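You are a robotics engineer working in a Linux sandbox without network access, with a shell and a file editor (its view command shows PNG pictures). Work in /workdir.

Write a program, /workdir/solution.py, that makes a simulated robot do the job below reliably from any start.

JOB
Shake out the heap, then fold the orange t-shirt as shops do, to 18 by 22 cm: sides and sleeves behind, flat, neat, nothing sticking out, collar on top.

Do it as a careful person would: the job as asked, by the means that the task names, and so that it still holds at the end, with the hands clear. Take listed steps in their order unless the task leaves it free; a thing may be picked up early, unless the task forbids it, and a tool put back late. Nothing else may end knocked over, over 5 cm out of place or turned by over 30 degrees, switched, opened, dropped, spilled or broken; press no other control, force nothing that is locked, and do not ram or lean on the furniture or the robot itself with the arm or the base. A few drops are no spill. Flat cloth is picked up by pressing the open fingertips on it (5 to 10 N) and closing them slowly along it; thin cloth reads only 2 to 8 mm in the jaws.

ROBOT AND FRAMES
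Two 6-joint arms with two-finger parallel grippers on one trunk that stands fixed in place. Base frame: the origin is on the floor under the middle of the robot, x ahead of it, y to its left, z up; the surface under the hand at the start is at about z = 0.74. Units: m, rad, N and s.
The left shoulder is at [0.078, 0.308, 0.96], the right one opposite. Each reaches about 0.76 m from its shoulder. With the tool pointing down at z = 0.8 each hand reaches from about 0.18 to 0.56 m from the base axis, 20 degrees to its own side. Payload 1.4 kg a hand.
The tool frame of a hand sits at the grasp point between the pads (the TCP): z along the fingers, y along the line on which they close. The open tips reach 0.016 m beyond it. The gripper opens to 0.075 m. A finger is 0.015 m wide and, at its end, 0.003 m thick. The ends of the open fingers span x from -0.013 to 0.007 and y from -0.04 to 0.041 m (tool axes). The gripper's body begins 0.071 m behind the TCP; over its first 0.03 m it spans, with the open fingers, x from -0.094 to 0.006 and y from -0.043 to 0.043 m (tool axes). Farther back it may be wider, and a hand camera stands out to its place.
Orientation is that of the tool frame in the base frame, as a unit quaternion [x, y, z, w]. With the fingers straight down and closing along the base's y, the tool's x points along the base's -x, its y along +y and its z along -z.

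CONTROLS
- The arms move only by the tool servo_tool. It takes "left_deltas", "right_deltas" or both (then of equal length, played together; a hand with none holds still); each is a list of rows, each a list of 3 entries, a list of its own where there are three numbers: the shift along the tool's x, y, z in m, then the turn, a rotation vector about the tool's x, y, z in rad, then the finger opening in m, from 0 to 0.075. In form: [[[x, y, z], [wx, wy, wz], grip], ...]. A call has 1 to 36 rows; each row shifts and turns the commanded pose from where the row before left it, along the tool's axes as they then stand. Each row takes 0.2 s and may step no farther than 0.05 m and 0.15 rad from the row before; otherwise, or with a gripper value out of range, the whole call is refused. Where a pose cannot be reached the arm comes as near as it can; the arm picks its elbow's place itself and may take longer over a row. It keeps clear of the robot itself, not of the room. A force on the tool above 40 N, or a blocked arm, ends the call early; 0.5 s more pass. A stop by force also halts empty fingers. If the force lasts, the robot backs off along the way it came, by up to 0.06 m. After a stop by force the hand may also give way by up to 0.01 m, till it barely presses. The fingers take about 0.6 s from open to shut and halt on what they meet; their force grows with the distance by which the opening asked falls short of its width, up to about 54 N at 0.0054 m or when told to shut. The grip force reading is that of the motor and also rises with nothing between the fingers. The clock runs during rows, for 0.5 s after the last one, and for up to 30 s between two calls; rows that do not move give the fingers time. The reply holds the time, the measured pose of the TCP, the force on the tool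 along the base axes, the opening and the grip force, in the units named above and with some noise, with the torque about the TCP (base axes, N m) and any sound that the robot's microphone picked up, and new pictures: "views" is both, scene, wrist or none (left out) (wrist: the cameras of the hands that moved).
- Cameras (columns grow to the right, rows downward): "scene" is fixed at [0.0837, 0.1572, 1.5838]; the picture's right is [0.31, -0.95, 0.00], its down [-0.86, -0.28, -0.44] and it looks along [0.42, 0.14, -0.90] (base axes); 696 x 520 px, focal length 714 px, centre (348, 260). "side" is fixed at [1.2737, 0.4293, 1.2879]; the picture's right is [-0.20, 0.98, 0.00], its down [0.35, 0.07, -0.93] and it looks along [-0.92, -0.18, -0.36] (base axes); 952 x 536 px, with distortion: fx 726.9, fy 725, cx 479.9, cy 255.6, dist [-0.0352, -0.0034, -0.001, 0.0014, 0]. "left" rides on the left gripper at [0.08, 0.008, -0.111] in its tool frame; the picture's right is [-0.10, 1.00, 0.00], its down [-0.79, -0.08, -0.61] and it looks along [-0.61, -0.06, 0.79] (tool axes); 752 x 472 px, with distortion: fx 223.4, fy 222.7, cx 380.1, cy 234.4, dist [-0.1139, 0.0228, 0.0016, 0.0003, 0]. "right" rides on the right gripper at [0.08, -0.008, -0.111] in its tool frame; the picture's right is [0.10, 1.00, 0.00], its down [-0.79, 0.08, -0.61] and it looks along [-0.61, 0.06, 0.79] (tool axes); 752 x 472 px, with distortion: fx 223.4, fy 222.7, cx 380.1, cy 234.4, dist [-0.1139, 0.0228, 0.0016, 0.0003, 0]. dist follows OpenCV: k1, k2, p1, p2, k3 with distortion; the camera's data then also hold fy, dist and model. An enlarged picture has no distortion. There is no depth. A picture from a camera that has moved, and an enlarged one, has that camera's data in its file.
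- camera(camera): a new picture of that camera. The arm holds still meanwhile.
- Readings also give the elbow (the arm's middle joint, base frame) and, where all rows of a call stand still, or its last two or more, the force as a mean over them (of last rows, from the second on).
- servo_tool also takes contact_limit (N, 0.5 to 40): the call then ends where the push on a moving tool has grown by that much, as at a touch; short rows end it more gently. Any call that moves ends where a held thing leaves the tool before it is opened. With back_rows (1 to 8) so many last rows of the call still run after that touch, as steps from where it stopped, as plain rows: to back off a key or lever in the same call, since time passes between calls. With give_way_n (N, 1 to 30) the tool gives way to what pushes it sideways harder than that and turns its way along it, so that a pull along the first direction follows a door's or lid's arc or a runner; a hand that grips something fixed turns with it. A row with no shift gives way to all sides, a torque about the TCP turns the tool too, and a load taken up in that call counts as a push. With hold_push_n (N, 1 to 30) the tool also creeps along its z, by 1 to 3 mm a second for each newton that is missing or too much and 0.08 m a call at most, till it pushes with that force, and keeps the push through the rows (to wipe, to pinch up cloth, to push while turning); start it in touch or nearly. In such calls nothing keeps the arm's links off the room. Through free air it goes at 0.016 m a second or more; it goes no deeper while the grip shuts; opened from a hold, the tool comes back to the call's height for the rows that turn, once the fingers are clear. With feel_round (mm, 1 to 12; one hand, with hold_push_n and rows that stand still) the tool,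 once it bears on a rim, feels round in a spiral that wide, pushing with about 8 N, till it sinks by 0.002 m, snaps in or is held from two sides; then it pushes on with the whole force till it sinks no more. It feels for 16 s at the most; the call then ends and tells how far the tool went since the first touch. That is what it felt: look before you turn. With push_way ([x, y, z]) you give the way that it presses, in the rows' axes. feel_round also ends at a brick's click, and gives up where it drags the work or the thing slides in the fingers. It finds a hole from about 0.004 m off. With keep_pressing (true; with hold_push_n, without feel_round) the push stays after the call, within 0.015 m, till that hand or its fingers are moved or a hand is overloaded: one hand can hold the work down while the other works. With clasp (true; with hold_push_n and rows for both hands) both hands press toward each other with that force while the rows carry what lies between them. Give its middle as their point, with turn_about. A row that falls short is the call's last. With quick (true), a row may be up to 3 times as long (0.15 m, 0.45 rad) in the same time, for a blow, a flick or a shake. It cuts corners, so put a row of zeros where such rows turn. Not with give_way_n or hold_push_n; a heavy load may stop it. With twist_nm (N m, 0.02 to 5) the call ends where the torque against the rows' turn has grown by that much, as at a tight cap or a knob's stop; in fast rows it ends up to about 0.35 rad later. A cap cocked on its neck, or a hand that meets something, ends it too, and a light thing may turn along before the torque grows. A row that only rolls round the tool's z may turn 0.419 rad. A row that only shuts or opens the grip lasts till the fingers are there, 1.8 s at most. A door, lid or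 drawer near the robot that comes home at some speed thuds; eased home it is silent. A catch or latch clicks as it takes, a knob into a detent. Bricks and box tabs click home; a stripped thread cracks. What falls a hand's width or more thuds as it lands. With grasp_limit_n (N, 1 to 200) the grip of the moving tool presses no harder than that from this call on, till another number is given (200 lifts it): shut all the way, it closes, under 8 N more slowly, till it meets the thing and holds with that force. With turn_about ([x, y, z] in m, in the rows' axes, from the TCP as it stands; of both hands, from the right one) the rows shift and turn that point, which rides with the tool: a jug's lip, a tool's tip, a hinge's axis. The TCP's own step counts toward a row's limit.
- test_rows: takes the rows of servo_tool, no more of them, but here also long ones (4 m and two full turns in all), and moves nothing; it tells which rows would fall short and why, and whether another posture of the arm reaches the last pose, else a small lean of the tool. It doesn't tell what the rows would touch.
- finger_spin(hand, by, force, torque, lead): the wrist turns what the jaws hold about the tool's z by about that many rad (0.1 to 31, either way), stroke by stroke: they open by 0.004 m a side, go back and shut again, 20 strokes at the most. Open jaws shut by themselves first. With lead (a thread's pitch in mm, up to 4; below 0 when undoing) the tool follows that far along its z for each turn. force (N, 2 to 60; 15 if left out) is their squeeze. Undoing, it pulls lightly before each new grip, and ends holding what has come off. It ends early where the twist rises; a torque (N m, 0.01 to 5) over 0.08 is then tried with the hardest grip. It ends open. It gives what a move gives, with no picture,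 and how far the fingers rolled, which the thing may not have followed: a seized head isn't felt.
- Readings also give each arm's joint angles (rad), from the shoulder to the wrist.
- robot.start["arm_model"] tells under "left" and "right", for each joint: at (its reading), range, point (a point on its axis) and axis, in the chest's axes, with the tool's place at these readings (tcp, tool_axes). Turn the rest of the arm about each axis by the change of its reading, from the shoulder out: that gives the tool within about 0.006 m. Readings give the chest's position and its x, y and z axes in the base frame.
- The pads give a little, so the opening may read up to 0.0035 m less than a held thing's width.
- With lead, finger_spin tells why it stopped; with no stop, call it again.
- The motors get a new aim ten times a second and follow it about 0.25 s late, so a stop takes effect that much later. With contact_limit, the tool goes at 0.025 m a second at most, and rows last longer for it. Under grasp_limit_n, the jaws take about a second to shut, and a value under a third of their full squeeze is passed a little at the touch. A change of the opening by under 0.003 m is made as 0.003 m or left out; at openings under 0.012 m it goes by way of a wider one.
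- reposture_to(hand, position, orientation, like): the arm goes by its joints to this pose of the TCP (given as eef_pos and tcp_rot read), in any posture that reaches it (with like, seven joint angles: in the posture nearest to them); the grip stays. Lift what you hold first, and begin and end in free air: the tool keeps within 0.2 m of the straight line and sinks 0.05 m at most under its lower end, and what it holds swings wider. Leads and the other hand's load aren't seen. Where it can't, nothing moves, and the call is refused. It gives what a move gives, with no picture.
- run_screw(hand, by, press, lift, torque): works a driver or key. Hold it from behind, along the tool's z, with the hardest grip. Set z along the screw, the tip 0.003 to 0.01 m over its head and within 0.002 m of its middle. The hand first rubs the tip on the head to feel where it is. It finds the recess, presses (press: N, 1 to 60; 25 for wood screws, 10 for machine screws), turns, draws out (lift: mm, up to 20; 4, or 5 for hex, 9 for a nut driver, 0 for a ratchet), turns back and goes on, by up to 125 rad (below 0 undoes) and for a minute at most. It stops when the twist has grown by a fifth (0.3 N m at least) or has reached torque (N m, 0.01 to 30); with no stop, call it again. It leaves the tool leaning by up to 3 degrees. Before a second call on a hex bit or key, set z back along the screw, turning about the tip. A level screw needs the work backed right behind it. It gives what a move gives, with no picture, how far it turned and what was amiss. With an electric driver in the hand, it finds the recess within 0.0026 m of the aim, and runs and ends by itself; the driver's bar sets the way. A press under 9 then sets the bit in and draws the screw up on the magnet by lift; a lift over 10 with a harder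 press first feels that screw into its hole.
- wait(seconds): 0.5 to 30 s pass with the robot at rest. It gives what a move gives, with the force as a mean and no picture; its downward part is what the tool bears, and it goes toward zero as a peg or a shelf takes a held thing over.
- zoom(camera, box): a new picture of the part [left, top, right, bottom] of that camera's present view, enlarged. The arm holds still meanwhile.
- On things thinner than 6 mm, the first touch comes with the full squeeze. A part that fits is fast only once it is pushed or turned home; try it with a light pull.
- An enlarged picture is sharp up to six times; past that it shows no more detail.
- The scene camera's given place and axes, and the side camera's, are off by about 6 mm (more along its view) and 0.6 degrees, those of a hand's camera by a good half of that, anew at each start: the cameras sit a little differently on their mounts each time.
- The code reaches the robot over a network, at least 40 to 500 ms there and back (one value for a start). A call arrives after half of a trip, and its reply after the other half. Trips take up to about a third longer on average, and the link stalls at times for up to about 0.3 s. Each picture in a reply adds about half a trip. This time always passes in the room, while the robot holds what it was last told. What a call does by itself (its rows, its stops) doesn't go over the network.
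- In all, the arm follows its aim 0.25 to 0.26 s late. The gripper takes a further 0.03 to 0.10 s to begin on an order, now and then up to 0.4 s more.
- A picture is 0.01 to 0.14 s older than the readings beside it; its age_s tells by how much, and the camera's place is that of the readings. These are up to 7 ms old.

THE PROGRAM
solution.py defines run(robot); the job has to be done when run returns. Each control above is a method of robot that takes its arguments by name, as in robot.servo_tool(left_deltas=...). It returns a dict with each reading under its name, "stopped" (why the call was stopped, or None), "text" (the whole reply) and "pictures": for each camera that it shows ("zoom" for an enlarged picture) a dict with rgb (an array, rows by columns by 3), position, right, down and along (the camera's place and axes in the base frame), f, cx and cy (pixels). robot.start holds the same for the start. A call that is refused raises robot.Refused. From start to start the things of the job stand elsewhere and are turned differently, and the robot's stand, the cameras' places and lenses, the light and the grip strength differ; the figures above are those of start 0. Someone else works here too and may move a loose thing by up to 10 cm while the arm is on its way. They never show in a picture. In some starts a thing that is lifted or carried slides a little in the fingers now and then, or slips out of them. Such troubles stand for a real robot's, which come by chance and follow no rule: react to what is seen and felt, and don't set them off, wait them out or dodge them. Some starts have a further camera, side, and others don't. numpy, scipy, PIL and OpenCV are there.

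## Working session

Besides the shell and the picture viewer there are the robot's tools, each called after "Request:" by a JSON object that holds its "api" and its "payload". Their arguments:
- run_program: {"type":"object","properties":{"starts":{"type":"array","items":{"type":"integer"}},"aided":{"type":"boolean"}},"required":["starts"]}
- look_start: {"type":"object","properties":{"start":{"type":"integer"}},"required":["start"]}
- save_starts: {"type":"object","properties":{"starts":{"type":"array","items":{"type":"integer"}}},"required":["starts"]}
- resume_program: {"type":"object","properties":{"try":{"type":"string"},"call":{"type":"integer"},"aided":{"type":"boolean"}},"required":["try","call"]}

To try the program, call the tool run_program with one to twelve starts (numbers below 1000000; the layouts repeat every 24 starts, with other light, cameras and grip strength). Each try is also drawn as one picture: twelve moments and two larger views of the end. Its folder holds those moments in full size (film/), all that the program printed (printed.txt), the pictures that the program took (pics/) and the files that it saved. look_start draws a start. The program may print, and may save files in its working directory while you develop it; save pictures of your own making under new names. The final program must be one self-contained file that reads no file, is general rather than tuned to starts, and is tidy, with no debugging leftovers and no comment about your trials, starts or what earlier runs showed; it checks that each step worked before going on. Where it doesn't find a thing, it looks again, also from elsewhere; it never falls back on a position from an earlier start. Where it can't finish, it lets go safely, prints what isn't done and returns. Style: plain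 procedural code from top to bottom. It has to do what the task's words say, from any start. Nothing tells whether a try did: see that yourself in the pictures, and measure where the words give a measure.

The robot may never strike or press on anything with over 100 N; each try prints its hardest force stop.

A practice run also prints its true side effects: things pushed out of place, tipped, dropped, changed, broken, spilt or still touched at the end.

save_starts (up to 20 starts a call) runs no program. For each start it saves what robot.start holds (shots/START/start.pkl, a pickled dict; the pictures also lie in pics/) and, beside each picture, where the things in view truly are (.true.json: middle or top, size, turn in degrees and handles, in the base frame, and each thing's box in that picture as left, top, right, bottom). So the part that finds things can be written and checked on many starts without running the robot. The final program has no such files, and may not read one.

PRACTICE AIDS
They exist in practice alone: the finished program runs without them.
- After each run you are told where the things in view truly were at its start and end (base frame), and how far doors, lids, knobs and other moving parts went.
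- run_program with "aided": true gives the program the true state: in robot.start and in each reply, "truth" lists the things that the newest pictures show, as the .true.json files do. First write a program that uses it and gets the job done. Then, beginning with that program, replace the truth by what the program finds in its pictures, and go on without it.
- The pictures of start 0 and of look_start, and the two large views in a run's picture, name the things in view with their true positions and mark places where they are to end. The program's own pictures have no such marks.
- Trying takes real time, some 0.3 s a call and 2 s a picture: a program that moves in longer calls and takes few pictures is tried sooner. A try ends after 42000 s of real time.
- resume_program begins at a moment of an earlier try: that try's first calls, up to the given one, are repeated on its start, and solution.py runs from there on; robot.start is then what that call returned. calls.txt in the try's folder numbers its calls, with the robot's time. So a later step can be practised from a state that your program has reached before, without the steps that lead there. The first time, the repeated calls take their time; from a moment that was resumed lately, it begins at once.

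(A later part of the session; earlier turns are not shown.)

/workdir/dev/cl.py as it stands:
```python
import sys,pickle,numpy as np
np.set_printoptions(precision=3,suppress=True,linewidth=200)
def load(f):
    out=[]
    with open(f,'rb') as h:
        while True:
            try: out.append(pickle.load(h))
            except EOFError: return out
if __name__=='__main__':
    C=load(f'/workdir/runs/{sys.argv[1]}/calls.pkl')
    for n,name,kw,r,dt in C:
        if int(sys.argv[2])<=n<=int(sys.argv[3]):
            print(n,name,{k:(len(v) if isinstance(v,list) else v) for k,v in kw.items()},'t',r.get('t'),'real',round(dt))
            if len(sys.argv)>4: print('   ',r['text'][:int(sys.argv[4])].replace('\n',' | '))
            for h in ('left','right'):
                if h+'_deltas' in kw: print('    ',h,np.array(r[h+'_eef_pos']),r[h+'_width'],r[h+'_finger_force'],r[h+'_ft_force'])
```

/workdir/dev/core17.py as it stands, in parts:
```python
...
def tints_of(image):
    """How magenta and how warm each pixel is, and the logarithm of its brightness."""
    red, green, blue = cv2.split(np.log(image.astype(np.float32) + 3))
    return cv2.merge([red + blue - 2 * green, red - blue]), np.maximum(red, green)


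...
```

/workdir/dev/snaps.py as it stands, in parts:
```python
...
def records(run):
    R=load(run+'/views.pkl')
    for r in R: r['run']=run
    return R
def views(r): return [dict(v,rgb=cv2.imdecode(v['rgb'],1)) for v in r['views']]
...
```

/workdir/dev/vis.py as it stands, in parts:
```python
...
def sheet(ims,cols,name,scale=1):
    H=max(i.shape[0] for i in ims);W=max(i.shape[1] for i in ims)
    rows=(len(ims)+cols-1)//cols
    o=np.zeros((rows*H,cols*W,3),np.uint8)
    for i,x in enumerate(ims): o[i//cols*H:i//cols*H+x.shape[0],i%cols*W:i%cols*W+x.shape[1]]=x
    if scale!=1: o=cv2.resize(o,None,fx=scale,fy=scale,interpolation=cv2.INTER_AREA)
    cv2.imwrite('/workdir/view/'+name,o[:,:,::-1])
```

View /workdir/view/a.png

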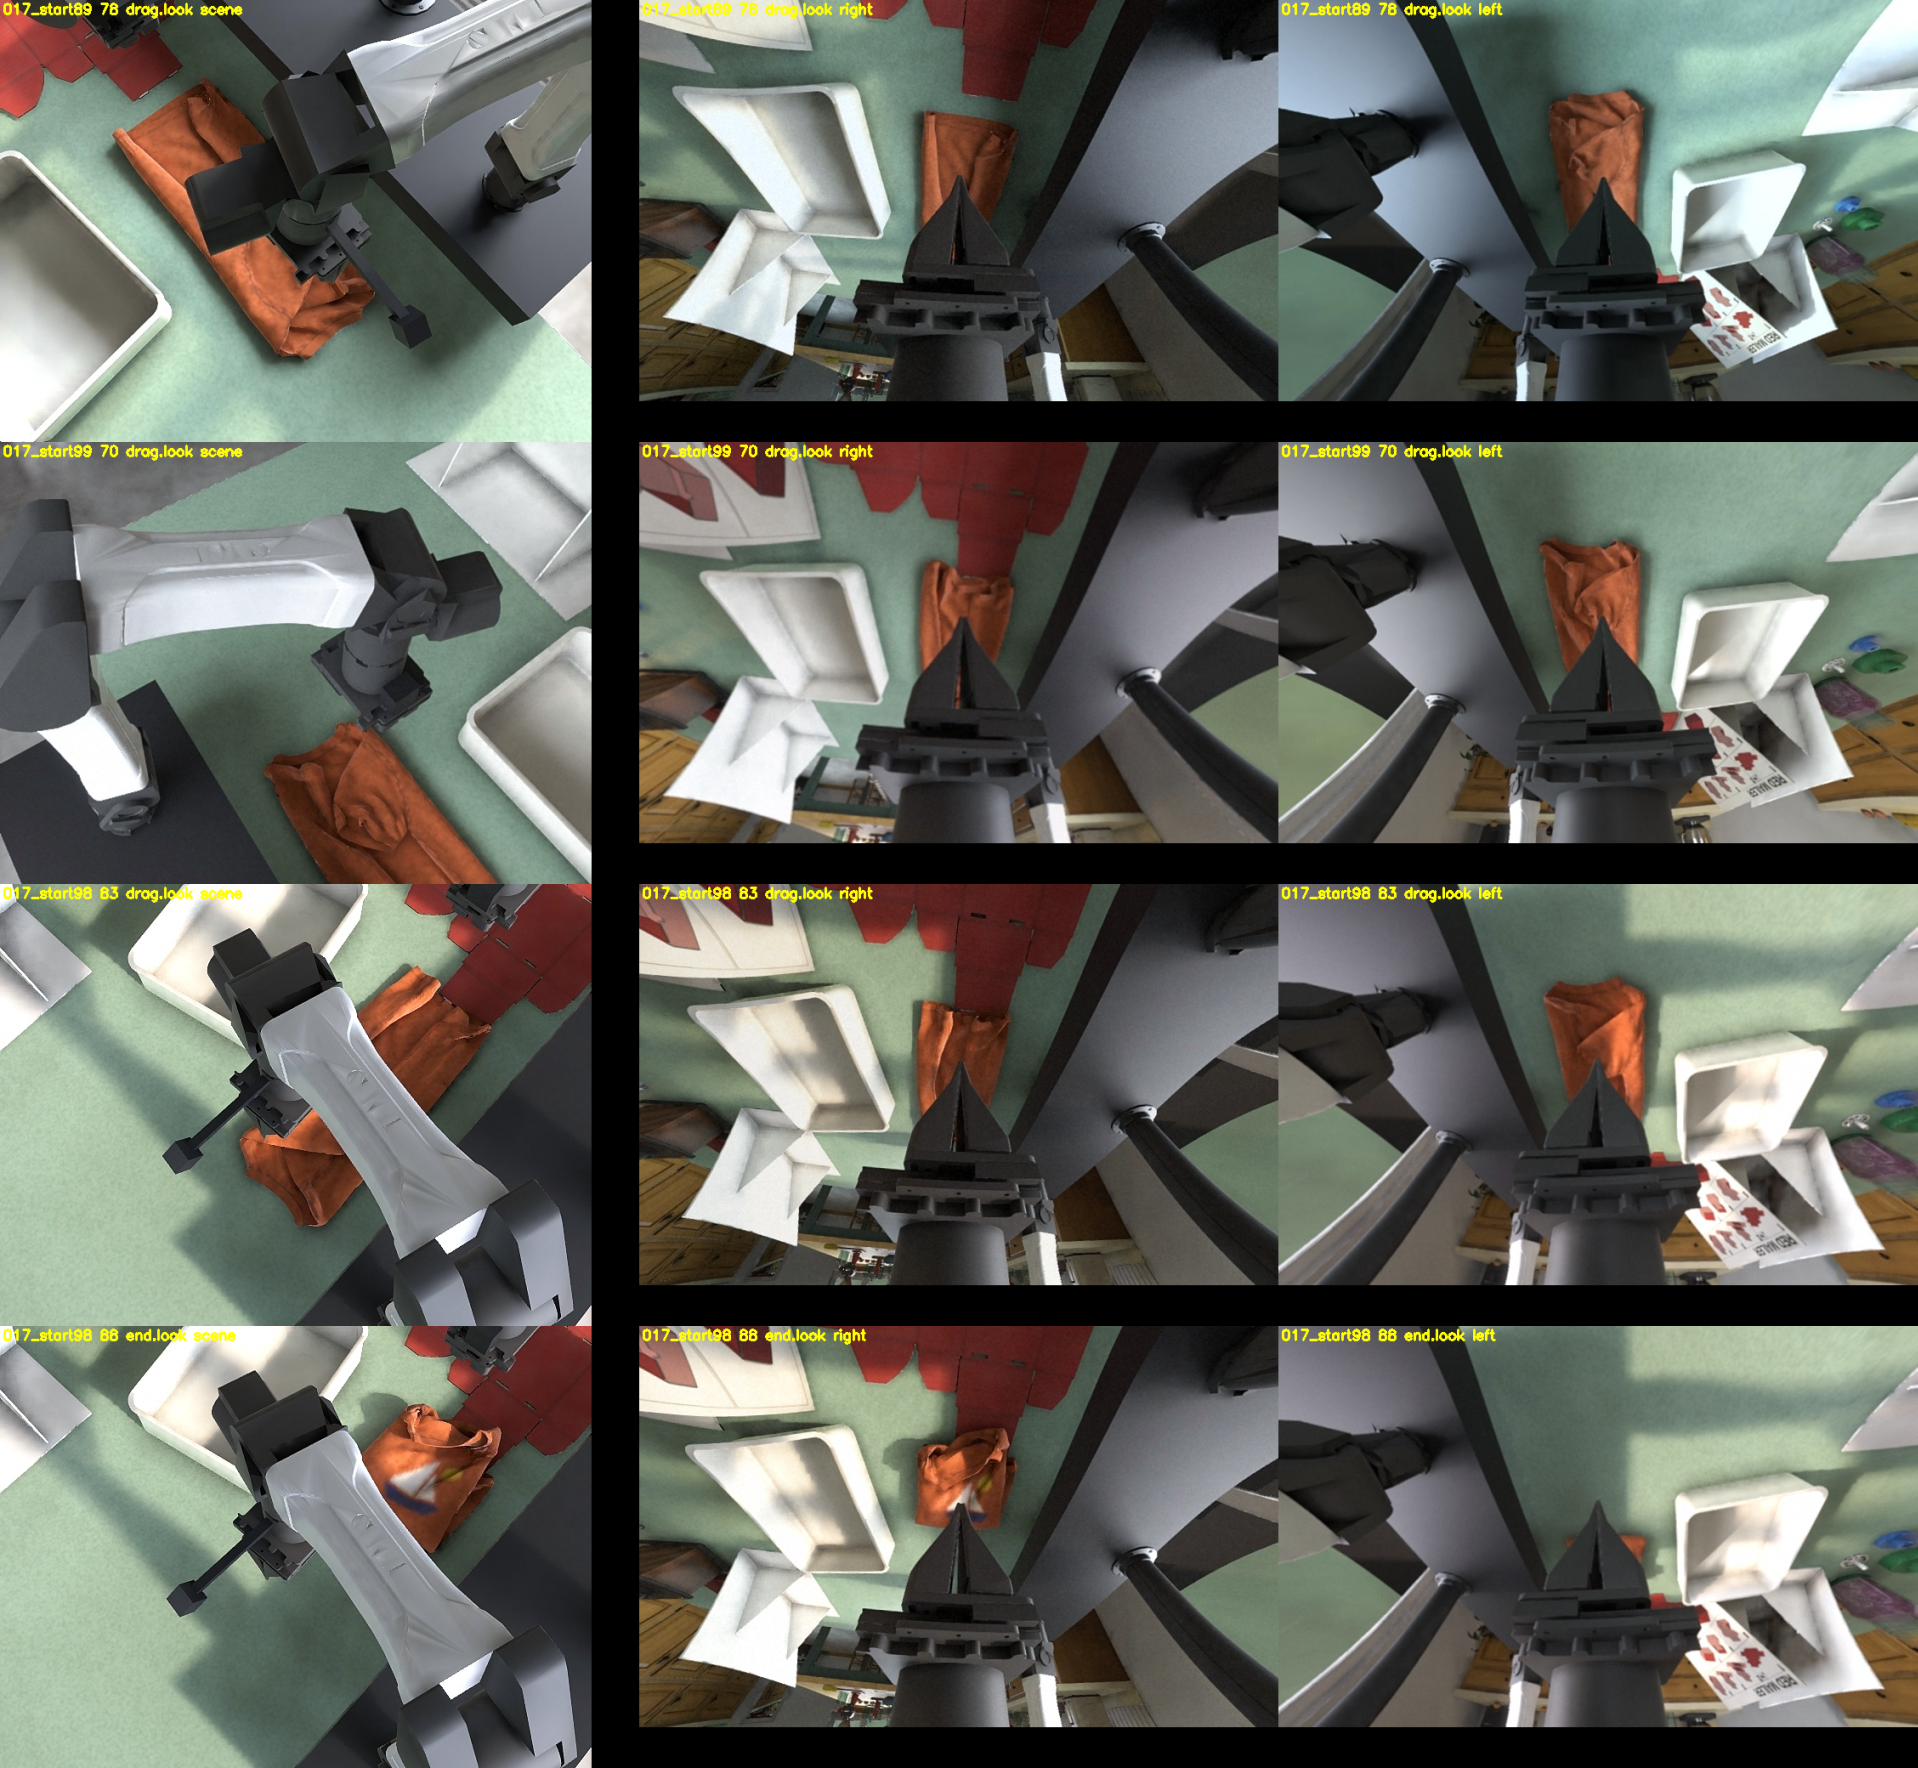

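```bash
cd /workdir/dev; cat > t12.py <<'E'
import sys,numpy as np,cv2,core
from snaps import records,views
from vis import sheet
ims=[]
for run,n in (('017_start89',78),('017_start89',73),('017_start98',88)):
    r=[r for r in records('/workdir/runs/'+run) if r['n']==n][-1]
    for v in views(r)[-3:]:
        t,l=core.tints_of(cv2.GaussianBlur(v['rgb'],(0,0),0.7)); m,w=cv2.split(t-v['table_tint'])
        bare=(abs(m)<0.15)&(abs(w)<0.3)&(l>3.3); cloth=(w>0.55)&(m>0.05)&(m<np.minimum(0.82*w,0.85))&(l>3.3)
        im=(255*(v['rgb']/255.)**0.6).astype(np.uint8); im[bare]=(0,255,0); im[bare&(l<4.0)]=(0,120,255); im[bare&(l<3.7)]=(0,0,255); im[cloth]=(255,255,0); ims.append(im)
        print(run,n,v['camera'],v['table_tint'],np.percentile(l[bare],[1,5,50]))
sheet(ims,3,'a.png',0.8)
E
python t12.py
```

```text
017_start89 78 scene [-0.291 -0.05 ] [3.526 3.807 5.106]
017_start89 78 right [-0.327 -0.085] [3.497 3.761 4.682]
017_start89 78 left [-0.348 -0.173] [3.367 3.497 4.883]
017_start89 73 scene [-0.295 -0.05 ] [3.555 4.025 5.088]
017_start89 73 right [-0.332 -0.077] [3.526 3.829 4.718]
017_start89 73 left [-0.322 -0.162] [3.466 4.007 5.283]
017_start98 88 scene [-0.28   0.011] [4.174 4.443 5.22 ]
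017_start98 88 right [-0.306  0.049] [3.638 4.025 4.844]
017_start98 88 left [-0.267  0.05 ] [3.497 4.369 4.898]
```

View /workdir/view/a.png

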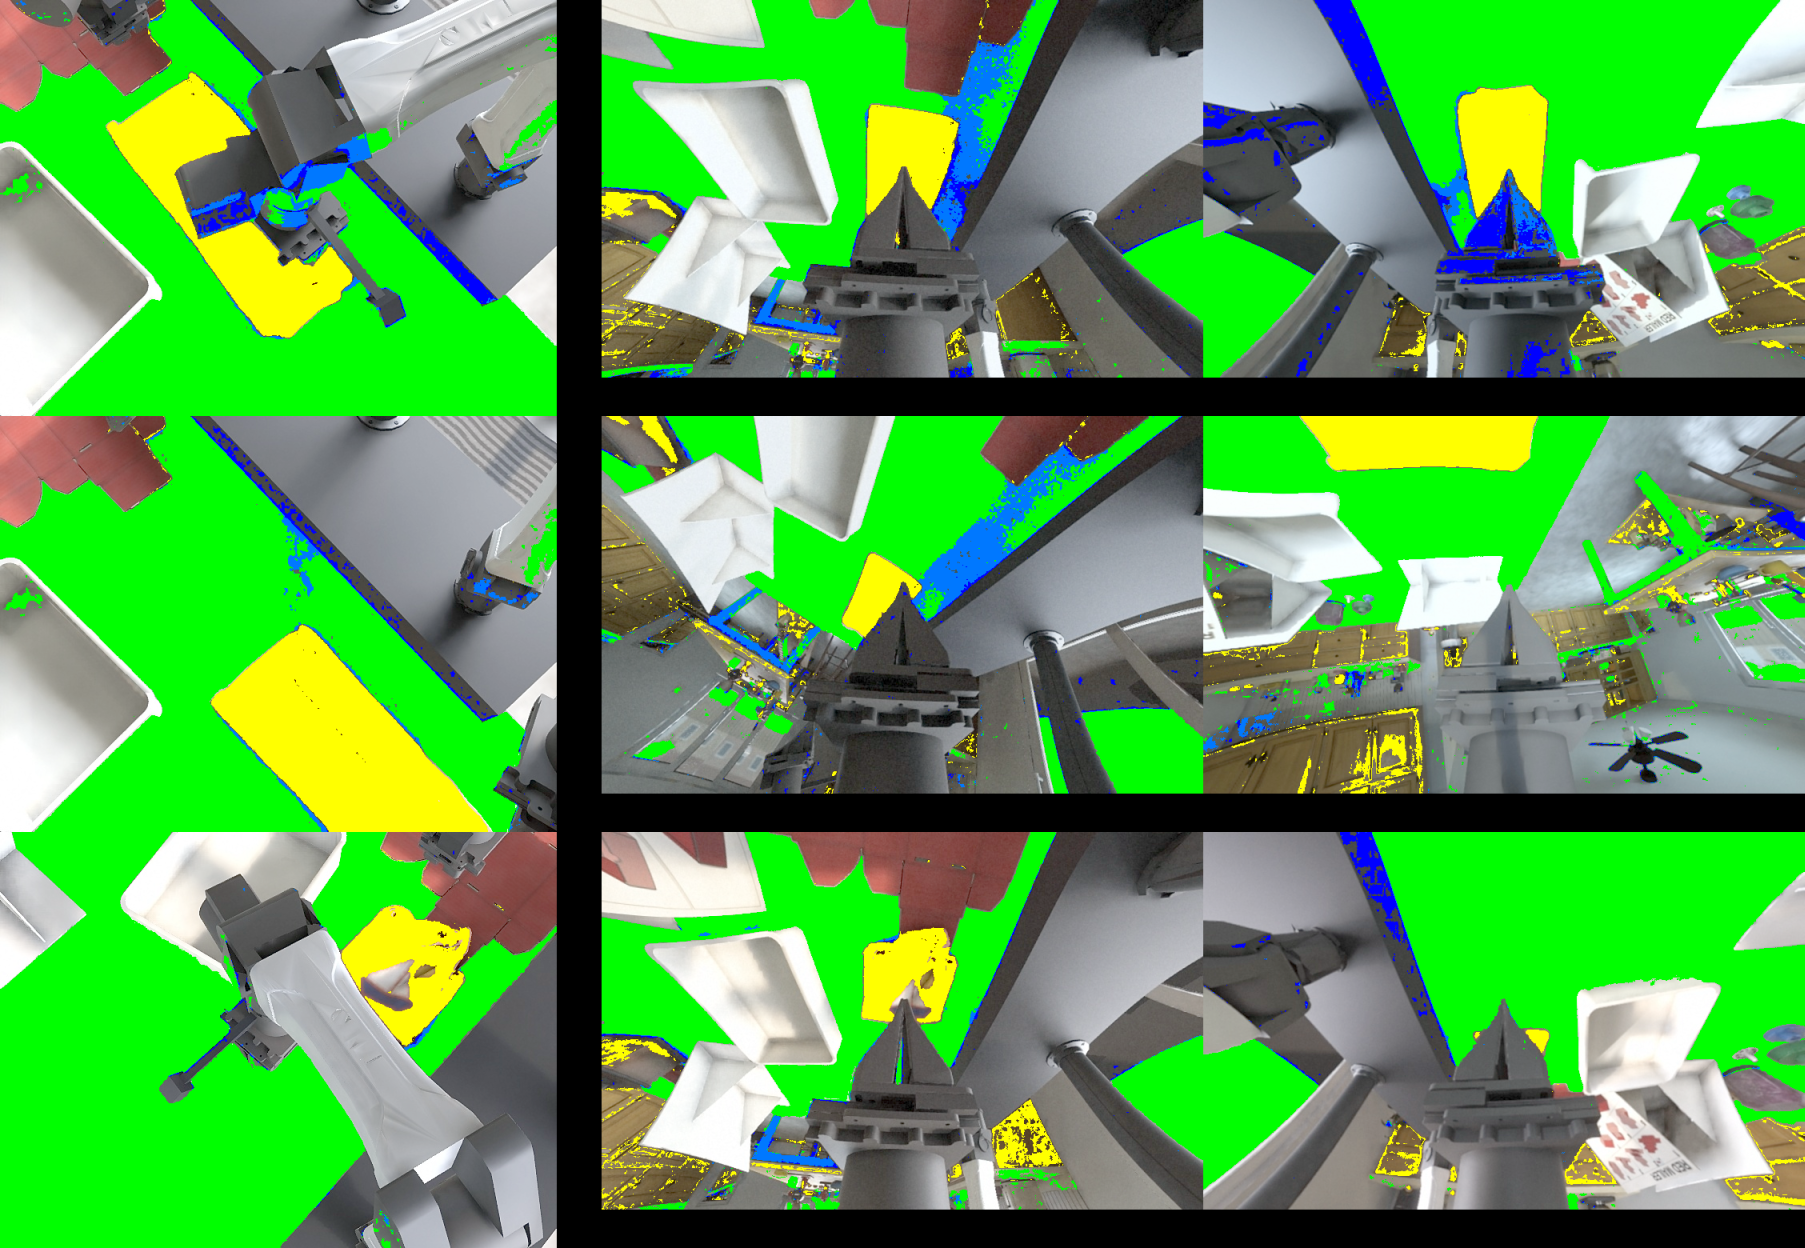

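```bash
cd /workdir/dev; wc -l core.py hands.py job.py devlog.py exp14.py exphead.py; cat core.py
```

```text
  382 core.py
  246 hands.py
  498 job.py
   52 devlog.py
   70 exp14.py
   39 exphead.py
 1287 total
"""Shakes out a heaped t-shirt and folds it as shops do. Lengths are in m, in the base frame."""
from itertools import product

import cv2
import numpy as np
from scipy.ndimage import distance_transform_edt
from scipy.spatial.distance import cdist
from scipy.spatial.transform import Rotation

HANDS = ("left", "right")
ARM_BASE = {"left": np.array([0.06, 0.3]), "right": np.array([0.06, -0.3])}
TABLE = 0.74
FINGERTIP = 0.016
UP = np.array([0.0, 0.0, 1.0])

CELL = 0.002
GRID_ORIGIN = np.array([0.04, -0.40])
GRID_SHAPE = (400, 660)
GRID = GRID_ORIGIN + CELL * np.stack(np.indices(GRID_SHAPE), -1)

aim = {}      # hand -> the commanded position, orientation and opening
reading = {}  # the newest readings
droop = {}    # hand -> how far it truly is turned from its reading, in the wrist's axes
shift = {}    # hand -> how far it truly is from its reading, near the table
cast = {}     # camera -> the table's tint in its pictures
table = {}    # the map of the table's speckle, and where the table is free


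class Setback(Exception):
    """A step did not work; the shirt has to be looked at and taken up anew."""


def unit(vector):
    return vector / np.linalg.norm(vector)


def direction(angle):
    return np.array([np.cos(angle), np.sin(angle)])


def angle_of(vector):
    return np.arctan2(vector[1], vector[0])


def turn(vector):
    return Rotation.from_rotvec(vector).as_matrix()


def at(xy, z):
    return np.array([xy[0], xy[1], z])


# ---------------------------------------------------------------- arms

def facing(heading, tilt=0.0):
    """Fingers down, closing across the heading, their tips tilted toward it."""
    return Rotation.from_euler("ZY", [heading, np.pi - tilt]).as_matrix()


def wrist_angles(hand, position, orientation):
    """The tool's pitch in the arm's plane, its lean out of that plane, and its roll."""
    x, y, z = orientation.T
    out = at(unit((position - 0.166 * z - 0.044 * x)[:2] - ARM_BASE[hand]), 0)
    pitch = np.arctan2(z @ out, -z[2])
    back = -out * np.cos(pitch) - UP * np.sin(pitch)
    return np.array([pitch, np.arcsin(z @ np.cross(UP, out)), np.arctan2(-back @ y, back @ x)])


def tool_axes(hand, position, pitch, lean, roll):
    """The orientation that these wrist angles give at this position."""
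    span = position[:2] - ARM_BASE[hand]
    aside = 0.166 * np.sin(lean) + 0.044 * np.sin(roll) * np.cos(lean)
    azimuth = angle_of(span) - np.arcsin(np.clip(aside / np.linalg.norm(span), -1, 1))
    return Rotation.from_euler("ZY", [azimuth, np.pi - pitch]).as_matrix() @ \
        Rotation.from_euler("XZ", [-lean, roll]).as_matrix()


def reach_margin(hand, position, pitch, lean, roll):
    """Above zero where the arm reaches the pose; the pitch may be an array."""
    aside = 0.166 * np.sin(lean) + 0.044 * np.sin(roll) * np.cos(lean)
    along = 0.074 + 0.166 * np.cos(lean) - 0.044 * np.sin(roll) * np.sin(lean)
    back = 0.044 * np.cos(roll)
    radius = np.sqrt(max(np.sum((position[:2] - ARM_BASE[hand]) ** 2) - aside ** 2, 0))
    out = radius - along * np.sin(pitch) + back * np.cos(pitch) - 0.02
    up = position[2] + along * np.cos(pitch) + back * np.sin(pitch) - 0.96
    stretch = np.hypot(out, up)
    upper, fore, d = 0.264, 0.2522, np.clip(stretch, 0.02, 0.516)
    shoulder = np.arctan2(out, up) - np.arccos((upper ** 2 + d ** 2 - fore ** 2) / (2 * upper * d))
    elbow = np.pi + 0.24 - np.arccos((upper ** 2 + fore ** 2 - d ** 2) / (2 * upper * fore))
    wrist = np.pi - pitch - shoulder - elbow
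    return np.min([(0.504 - stretch) * 10, 1.49 - abs(wrist), 3.0 - elbow, 2.0 - shoulder, shoulder + 1.45], 0)


def reachable(hand, position, angles):
    """These wrist angles, with the pitch changed as little as the arm needs to get there."""
    pitches = angles[0] + np.array(sorted(np.arange(-95, 96) * 0.02, key=abs))
    margins = reach_margin(hand, position, pitches, *angles[1:])
    return np.array([pitches[np.argmax(np.minimum(margins, 0))], angles[1], np.clip(angles[2], -2.0, 2.0)])


def path_to(hand, start, goal, fractions):
    """Reachable poses along the straight line from one aim to the next."""
    first = wrist_angles(hand, *start[:2])
    last = reachable(hand, goal[0], wrist_angles(hand, *goal[:2]))
    poses = []
    for f in fractions:
        position = start[0] + f * (goal[0] - start[0])
        angles = reachable(hand, position, first + f * (last - first))
        poses.append((position, tool_axes(hand, position, *angles), start[2] + f * (goal[2] - start[2])))
    return poses


def rows_through(poses):
    """The rows of servo_tool that lead through these poses."""
    return [[(a[1].T @ (b[0] - a[0])).tolist(), Rotation.from_matrix(a[1].T @ b[1]).as_rotvec().tolist(),
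             float(np.clip(b[2], 0, 0.075))] for a, b in zip(poses, poses[1:])]


def to(position=None, orientation=None, opening=None):
    """A hand's next aim; what is left out stays."""
    return None if position is None else np.array(position, float), orientation, opening


def take_readings(reply):
    reading.update({key: value for key, value in reply.items() if key != "pictures"})


def measured(hand):
    return np.array(reading[hand + "_eef_pos"]), Rotation.from_quat(reading[hand + "_tcp_rot"]).as_matrix()


def move(robot, *waypoints, step=0.048, views="none", lag=0.04, **options):
    """Moves through waypoints, each {hand: to(...)}, and gives the last reply's pictures."""
    hands = [hand for hand in HANDS if any(hand in waypoint for waypoint in waypoints)]
    poses = {hand: [aim[hand]] for hand in hands}
    widest_turn = 0.44 if options.get("quick") else 0.147
    for waypoint in waypoints:
        starts = {hand: poses[hand][-1] for hand in hands}
        goals = {hand: [old if new is None else new for old, new in zip(starts[hand], waypoint.get(hand, to()))]
                 for hand in hands}
        count = max(1, *(int(np.linalg.norm(goals[h][0] - starts[h][0]) / step + 0.99) for h in hands))
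        for _ in range(8):
            legs = {h: path_to(h, starts[h], goals[h], np.arange(1, count + 1) / count) for h in hands}
            widest = max(np.linalg.norm(row[1]) for h in hands for row in rows_through([starts[h]] + legs[h]))
            if widest < widest_turn:
                break
            count = int(count * min(widest / widest_turn, 4) + 1)
        for hand in hands:
            poses[hand] += legs[hand]
    rows = {hand: rows_through(poses[hand]) for hand in hands}
    total = len(rows[hands[0]])
    for first in range(0, total, 36):
        last = min(first + 36, total)
        reply = robot.servo_tool(views=views if last == total else "none", **options,
                                 **{hand + "_deltas": rows[hand][first:last] for hand in hands})
        take_readings(reply)
        aim.update({hand: poses[hand][last] for hand in hands})
        astray = max(np.linalg.norm(measured(hand)[0] - aim[hand][0]) for hand in hands)
        if reply["stopped"] or astray > lag:
            aim.update({hand: measured(hand) + aim[hand][2:] for hand in hands})
            raise Setback(reply["stopped"] or "a hand fell short of its aim")
    return reply["pictures"]


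# ---------------------------------------------------------------- pictures

def project(view, points):
    """The pixels at which a view shows these points; far outside it for points that it can't show."""
    local = (points - view["position"]).astype(np.float32) @ view["axes"].astype(np.float32)
    depth = np.maximum(local[..., 2], 1e-3)
    x, y = local[..., 0] / depth, local[..., 1] / depth
    r2 = np.minimum(x * x + y * y, 6)
    k1, k2, p1, p2, k3 = map(float, view.get("dist", np.zeros(5)))
    radial = 1 + r2 * (k1 + r2 * (k2 + r2 * k3))
    u = view["cx"] + view["f"] * (x * radial + 2 * p1 * x * y + p2 * (r2 + 2 * x * x))
    v = view["cy"] + view.get("fy", view["f"]) * (y * radial + p1 * (r2 + 2 * y * y) + 2 * p2 * x * y)
    return np.stack([np.where(r2 < 6, u, -1e3), v], -1) - 0.5


def place_view(view, error):
    """Puts a view's camera where it truly is: turned about its pivot and shifted by the six errors."""
    rotation = turn(error[:3])
    view["error"] = error
    view["axes"] = rotation @ view["read_axes"]
    view["position"] = view["pivot"] + rotation @ (view["read_position"] - view["pivot"]) + error[3:]


def tints_of(image):
    """How magenta and how warm each pixel is, and the logarithm of its brightness."""
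    red, green, blue = cv2.split(np.log(image.astype(np.float32) + 3))
    return cv2.merge([red + blue - 2 * green, red - blue]), np.maximum(red, green)


def table_tint(camera, image):
    """The tint that the green table has in this camera."""
    tints, light = tints_of(cv2.blur(image, (4, 4))[::6, ::6])
    tints = tints[light > 3.8]
    if camera not in cast:
        cast[camera] = np.median(tints[tints[:, 0] < np.percentile(tints[:, 0], 25)], 0)
    for _ in range(3):
        alike = tints[np.linalg.norm(tints - cast[camera], axis=1) < 0.12]
        if len(alike) > 800:
            cast[camera] = np.median(alike, 0)
    return cast[camera]


def new_view(camera, picture):
    """A picture with its camera's place as far as it is known so far."""
    view = dict(picture, camera=camera, table_tint=table_tint(camera, picture["rgb"]),
                read_position=np.array(picture["position"]),
                read_axes=np.array([picture[key] for key in ("right", "down", "along")]).T)
    if camera in HANDS:
        view["pivot"], orientation = measured(camera)
        view["wrist"] = wrist_axes(camera, view["pivot"], orientation)
        view["doubt"] = np.array([0.06] * 3 + [0.005] * 3)
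        place_view(view, np.r_[view["wrist"] @ droop[camera], 0, 0, 0])
    else:
        view["pivot"] = view["read_position"]
        view["doubt"] = np.array([0.01] * 3 + [0.007] * 3)
        place_view(view, table.get("scene_error", np.zeros(6)))
    return view


def wrist_axes(hand, position, orientation):
    """The tool's axes without its roll."""
    return orientation @ turn([0, 0, -wrist_angles(hand, position, orientation)[2]])


def from_above(view, height=0.0):
    """The view's picture laid on the grid, for things of this height."""
    coarse = GRID[1::4, 1::4] + CELL / 2
    pixels = project(view, np.dstack([coarse, np.full(coarse.shape[:2], TABLE + height)]))
    pixels = cv2.resize(pixels.astype(np.float32), GRID_SHAPE[::-1])
    return cv2.remap(view["rgb"], pixels, None, cv2.INTER_LINEAR)


def disc(radius):
    return cv2.getStructuringElement(cv2.MORPH_ELLIPSE, (2 * round(radius / CELL) + 1,) * 2)


def shaped(mask, operation, radius):
    return cv2.morphologyEx(mask.astype(np.uint8), operation, disc(radius)) > 0


def colours(view, height=0.0):
    """Masks, on the grid, of the bare table and of the orange cloth."""
    tints, light = tints_of(cv2.GaussianBlur(from_above(view, height), (0, 0), 0.7))
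    magenta, warmth = cv2.split(tints - view["table_tint"])
    bare = (abs(magenta) < 0.15) & (abs(warmth) < 0.3) & (light > 3.3)
    return bare, (warmth > 0.55) & (magenta > 0.05) & (magenta < np.minimum(0.82 * warmth, 0.85)) & (light > 3.3)


def speckle(view):
    """The table's fine texture in this view, and how much each cell of it is worth."""
    image = from_above(view)
    bare = shaped(shaped(colours(view)[0], cv2.MORPH_CLOSE, 0.002), cv2.MORPH_ERODE, 0.006).astype(np.float32)
    light = np.log(image.sum(2, dtype=np.float32) + 10)
    ground = cv2.GaussianBlur(light * bare, (0, 0), 3) / (cv2.GaussianBlur(bare, (0, 0), 3) + 1e-6)
    texture = np.clip(cv2.GaussianBlur(light, (0, 0), 0.8) - ground, -0.03, 0.03) * bare
    height = view["position"][2] - TABLE
    pixel = (np.sum((GRID - view["position"][:2]) ** 2, -1) + height ** 2) / height / view["f"]
    return texture, (bare * (pixel < 0.006) / (1 + (pixel / CELL) ** 4)).astype(np.float32)


def matches(first, second, search):
    """Pairs of points at which two speckle maps show the same spot of the table."""
    half, reach = 14, round(search / CELL)
    cover = [cv2.blur((worth > 0).astype(np.float32), (2 * half + 1,) * 2) for _, worth in (first, second)]
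    edge, pairs = half + reach, []
    spots = np.argwhere(((cover[0] > 0.9) & (cover[1] > 0.7))[edge:-edge:14, edge:-edge:14]) * 14 + edge
    for i, j in spots[::len(spots) // 120 + 1]:
        score = cv2.matchTemplate(second[0][i - edge:i + edge + 1, j - edge:j + edge + 1],
                                  first[0][i - half:i + half + 1, j - half:j + half + 1], cv2.TM_CCOEFF_NORMED)
        _, best, _, (b, a) = cv2.minMaxLoc(score)
        if best > 0.28 + 3 * search and 0 < a < 2 * reach and 0 < b < 2 * reach:
            before, after = score[[a - 1, a], [b, b - 1]], score[[a + 1, a], [b, b + 1]]
            peak = (after - before) / (2 * (2 * best - before - after) + 1e-9)
            pairs.append([GRID[i, j], GRID[i, j] + CELL * (peak + (a - reach, b - reach))])
    return np.array(pairs).reshape(-1, 2, 2)


def on_table(view, rays):
    """Where rays of a view meet the table, and how these points move with its six errors."""
    rays = rays @ view["axes"].T
    points = view["position"] + rays * (TABLE - view["position"][2]) / rays[:, 2:]
    arms = points - view["pivot"] - view["error"][3:]
    motion = np.stack([np.cross(axis, arms) for axis in np.eye(3)] + [arms * 0 + axis for axis in np.eye(3)], -1)
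    return points[:, :2], motion[:, :2] - (rays[:, :2] / rays[:, 2:])[..., None] * motion[:, 2:]


def rays_to(view, points):
    return (np.c_[points, np.full(len(points), TABLE)] - view["position"]) @ view["axes"]


def align(views, search):
    """Corrects the cameras' places so that the table's speckle agrees with the map, or else among the views."""
    maps = [speckle(view) for view in views]
    if "texture" in table:
        known = (table["texture"] / (table["worth"] + 1e-6), table["worth"])
        links = [(a, None, matches(maps[a], known, search)) for a in range(len(views))]
    else:
        links = [(a, b, matches(maps[a], maps[b], search)) for a in range(len(views)) for b in range(a)]
    links = [(a, b, rays_to(views[a], pairs[:, 0]), pairs[:, 1] if b is None else rays_to(views[b], pairs[:, 1]))
             for a, b, pairs in links if len(pairs) > 4]
    prior = np.concatenate([view["doubt"] for view in views]) ** -2.0
    for tolerance in np.geomspace(search / 2, 0.001, 8):
        normal, gradient = np.diag(prior), prior * np.concatenate([view["error"] for view in views])
        agreed = np.zeros(len(views))
        for a, b, rays, other in links:
            slope = np.zeros((len(rays), 2, len(views), 6))
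            points, slope[:, :, a] = on_table(views[a], rays)
            if b is not None:
                other, motion = on_table(views[b], other)
                slope[:, :, b] = -motion
            gaps = points - other
            trust = 1 / (1 + np.sum(gaps ** 2, 1) / tolerance ** 2)
            agreed[[a, a if b is None else b]] += np.sum(trust > 0.3)
            slope = slope.reshape(gaps.size, -1)
            weighted = slope.T * np.repeat(trust, 2) / 0.002 ** 2
            normal, gradient = normal + weighted @ slope, gradient + weighted @ gaps.ravel()
        for view, change in zip(views, np.linalg.solve(normal, gradient).reshape(-1, 6)):
            place_view(view, view["error"] - change)
    for view, count in zip(views, agreed):
        view["agreed"] = count


def remember(view):
    """Adds an aligned view to the map of the table and to what is known of its camera."""
    texture, worth = speckle(view)
    table["texture"] = table.get("texture", 0) + texture * worth
    table["worth"] = table.get("worth", 0) + worth
    if view["camera"] in HANDS:
        droop[view["camera"]] = view["wrist"].T @ view["error"][:3]
    else:
        table["scene_error"] = view["error"]


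def views_of(pictures):
    """The pictures of a reply, each with its camera's true place."""
    views = []
    for camera, picture in pictures.items():
        view = new_view(camera, picture)
        if camera in HANDS:
            guess = view["error"]
            align([view], 0.02)
            if view["agreed"] >= 8:
                remember(view)
            else:
                place_view(view, guess)
        views.append(view)
    return views


def shirt_mask(views, height=0.003):
    """The shirt's outline from above: what some view shows orange and none shows bare, its print filled in."""
    seen = [colours(view, height) for view in views]
    bare = np.any([shaped(masks[0], cv2.MORPH_OPEN, 0.002) for masks in seen], 0)
    cloth = np.any([masks[1] for masks in seen], 0) & ~bare & table["top"]
    outlines = cv2.findContours(shaped(cloth, cv2.MORPH_OPEN, 0.002).astype(np.uint8), cv2.RETR_EXTERNAL,
                                cv2.CHAIN_APPROX_SIMPLE)[0]
    mask = np.zeros(GRID_SHAPE, np.uint8)
    if outlines:
        cv2.drawContours(mask, [max(outlines, key=cv2.contourArea)], 0, 1, -1)
    return (mask > 0) & ~bare


def chart_table(views):
    """Aligns the first views with each other and notes where the table is."""
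    for search in (0.05, 0.014, 0.008):
        align(views, search)
    for view in views:
        remember(view)
    hull = cv2.convexHull(cv2.findNonZero((table["worth"] > 0.05).astype(np.uint8)))
    table["top"] = shaped(cv2.fillConvexPoly(np.zeros(GRID_SHAPE, np.uint8), hull, 1), cv2.MORPH_DILATE, 0.02)


def chart_room(views, mask):
    """Notes where no other thing stands; the parts that the arms may hide stay as the first views showed them."""
    bare = shaped(np.any([colours(view)[0] for view in views], 0), cv2.MORPH_OPEN, 0.01)
    free = shaped(bare | shaped(mask, cv2.MORPH_DILATE, 0.02), cv2.MORPH_CLOSE, 0.03)
    free = table["free"] = np.where((GRID[..., 0] > 0.4) & (GRID[..., 1] > -0.08), free, table.get("free", free))
    table["room"] = CELL * (distance_transform_edt(free) - distance_transform_edt(~free))
```

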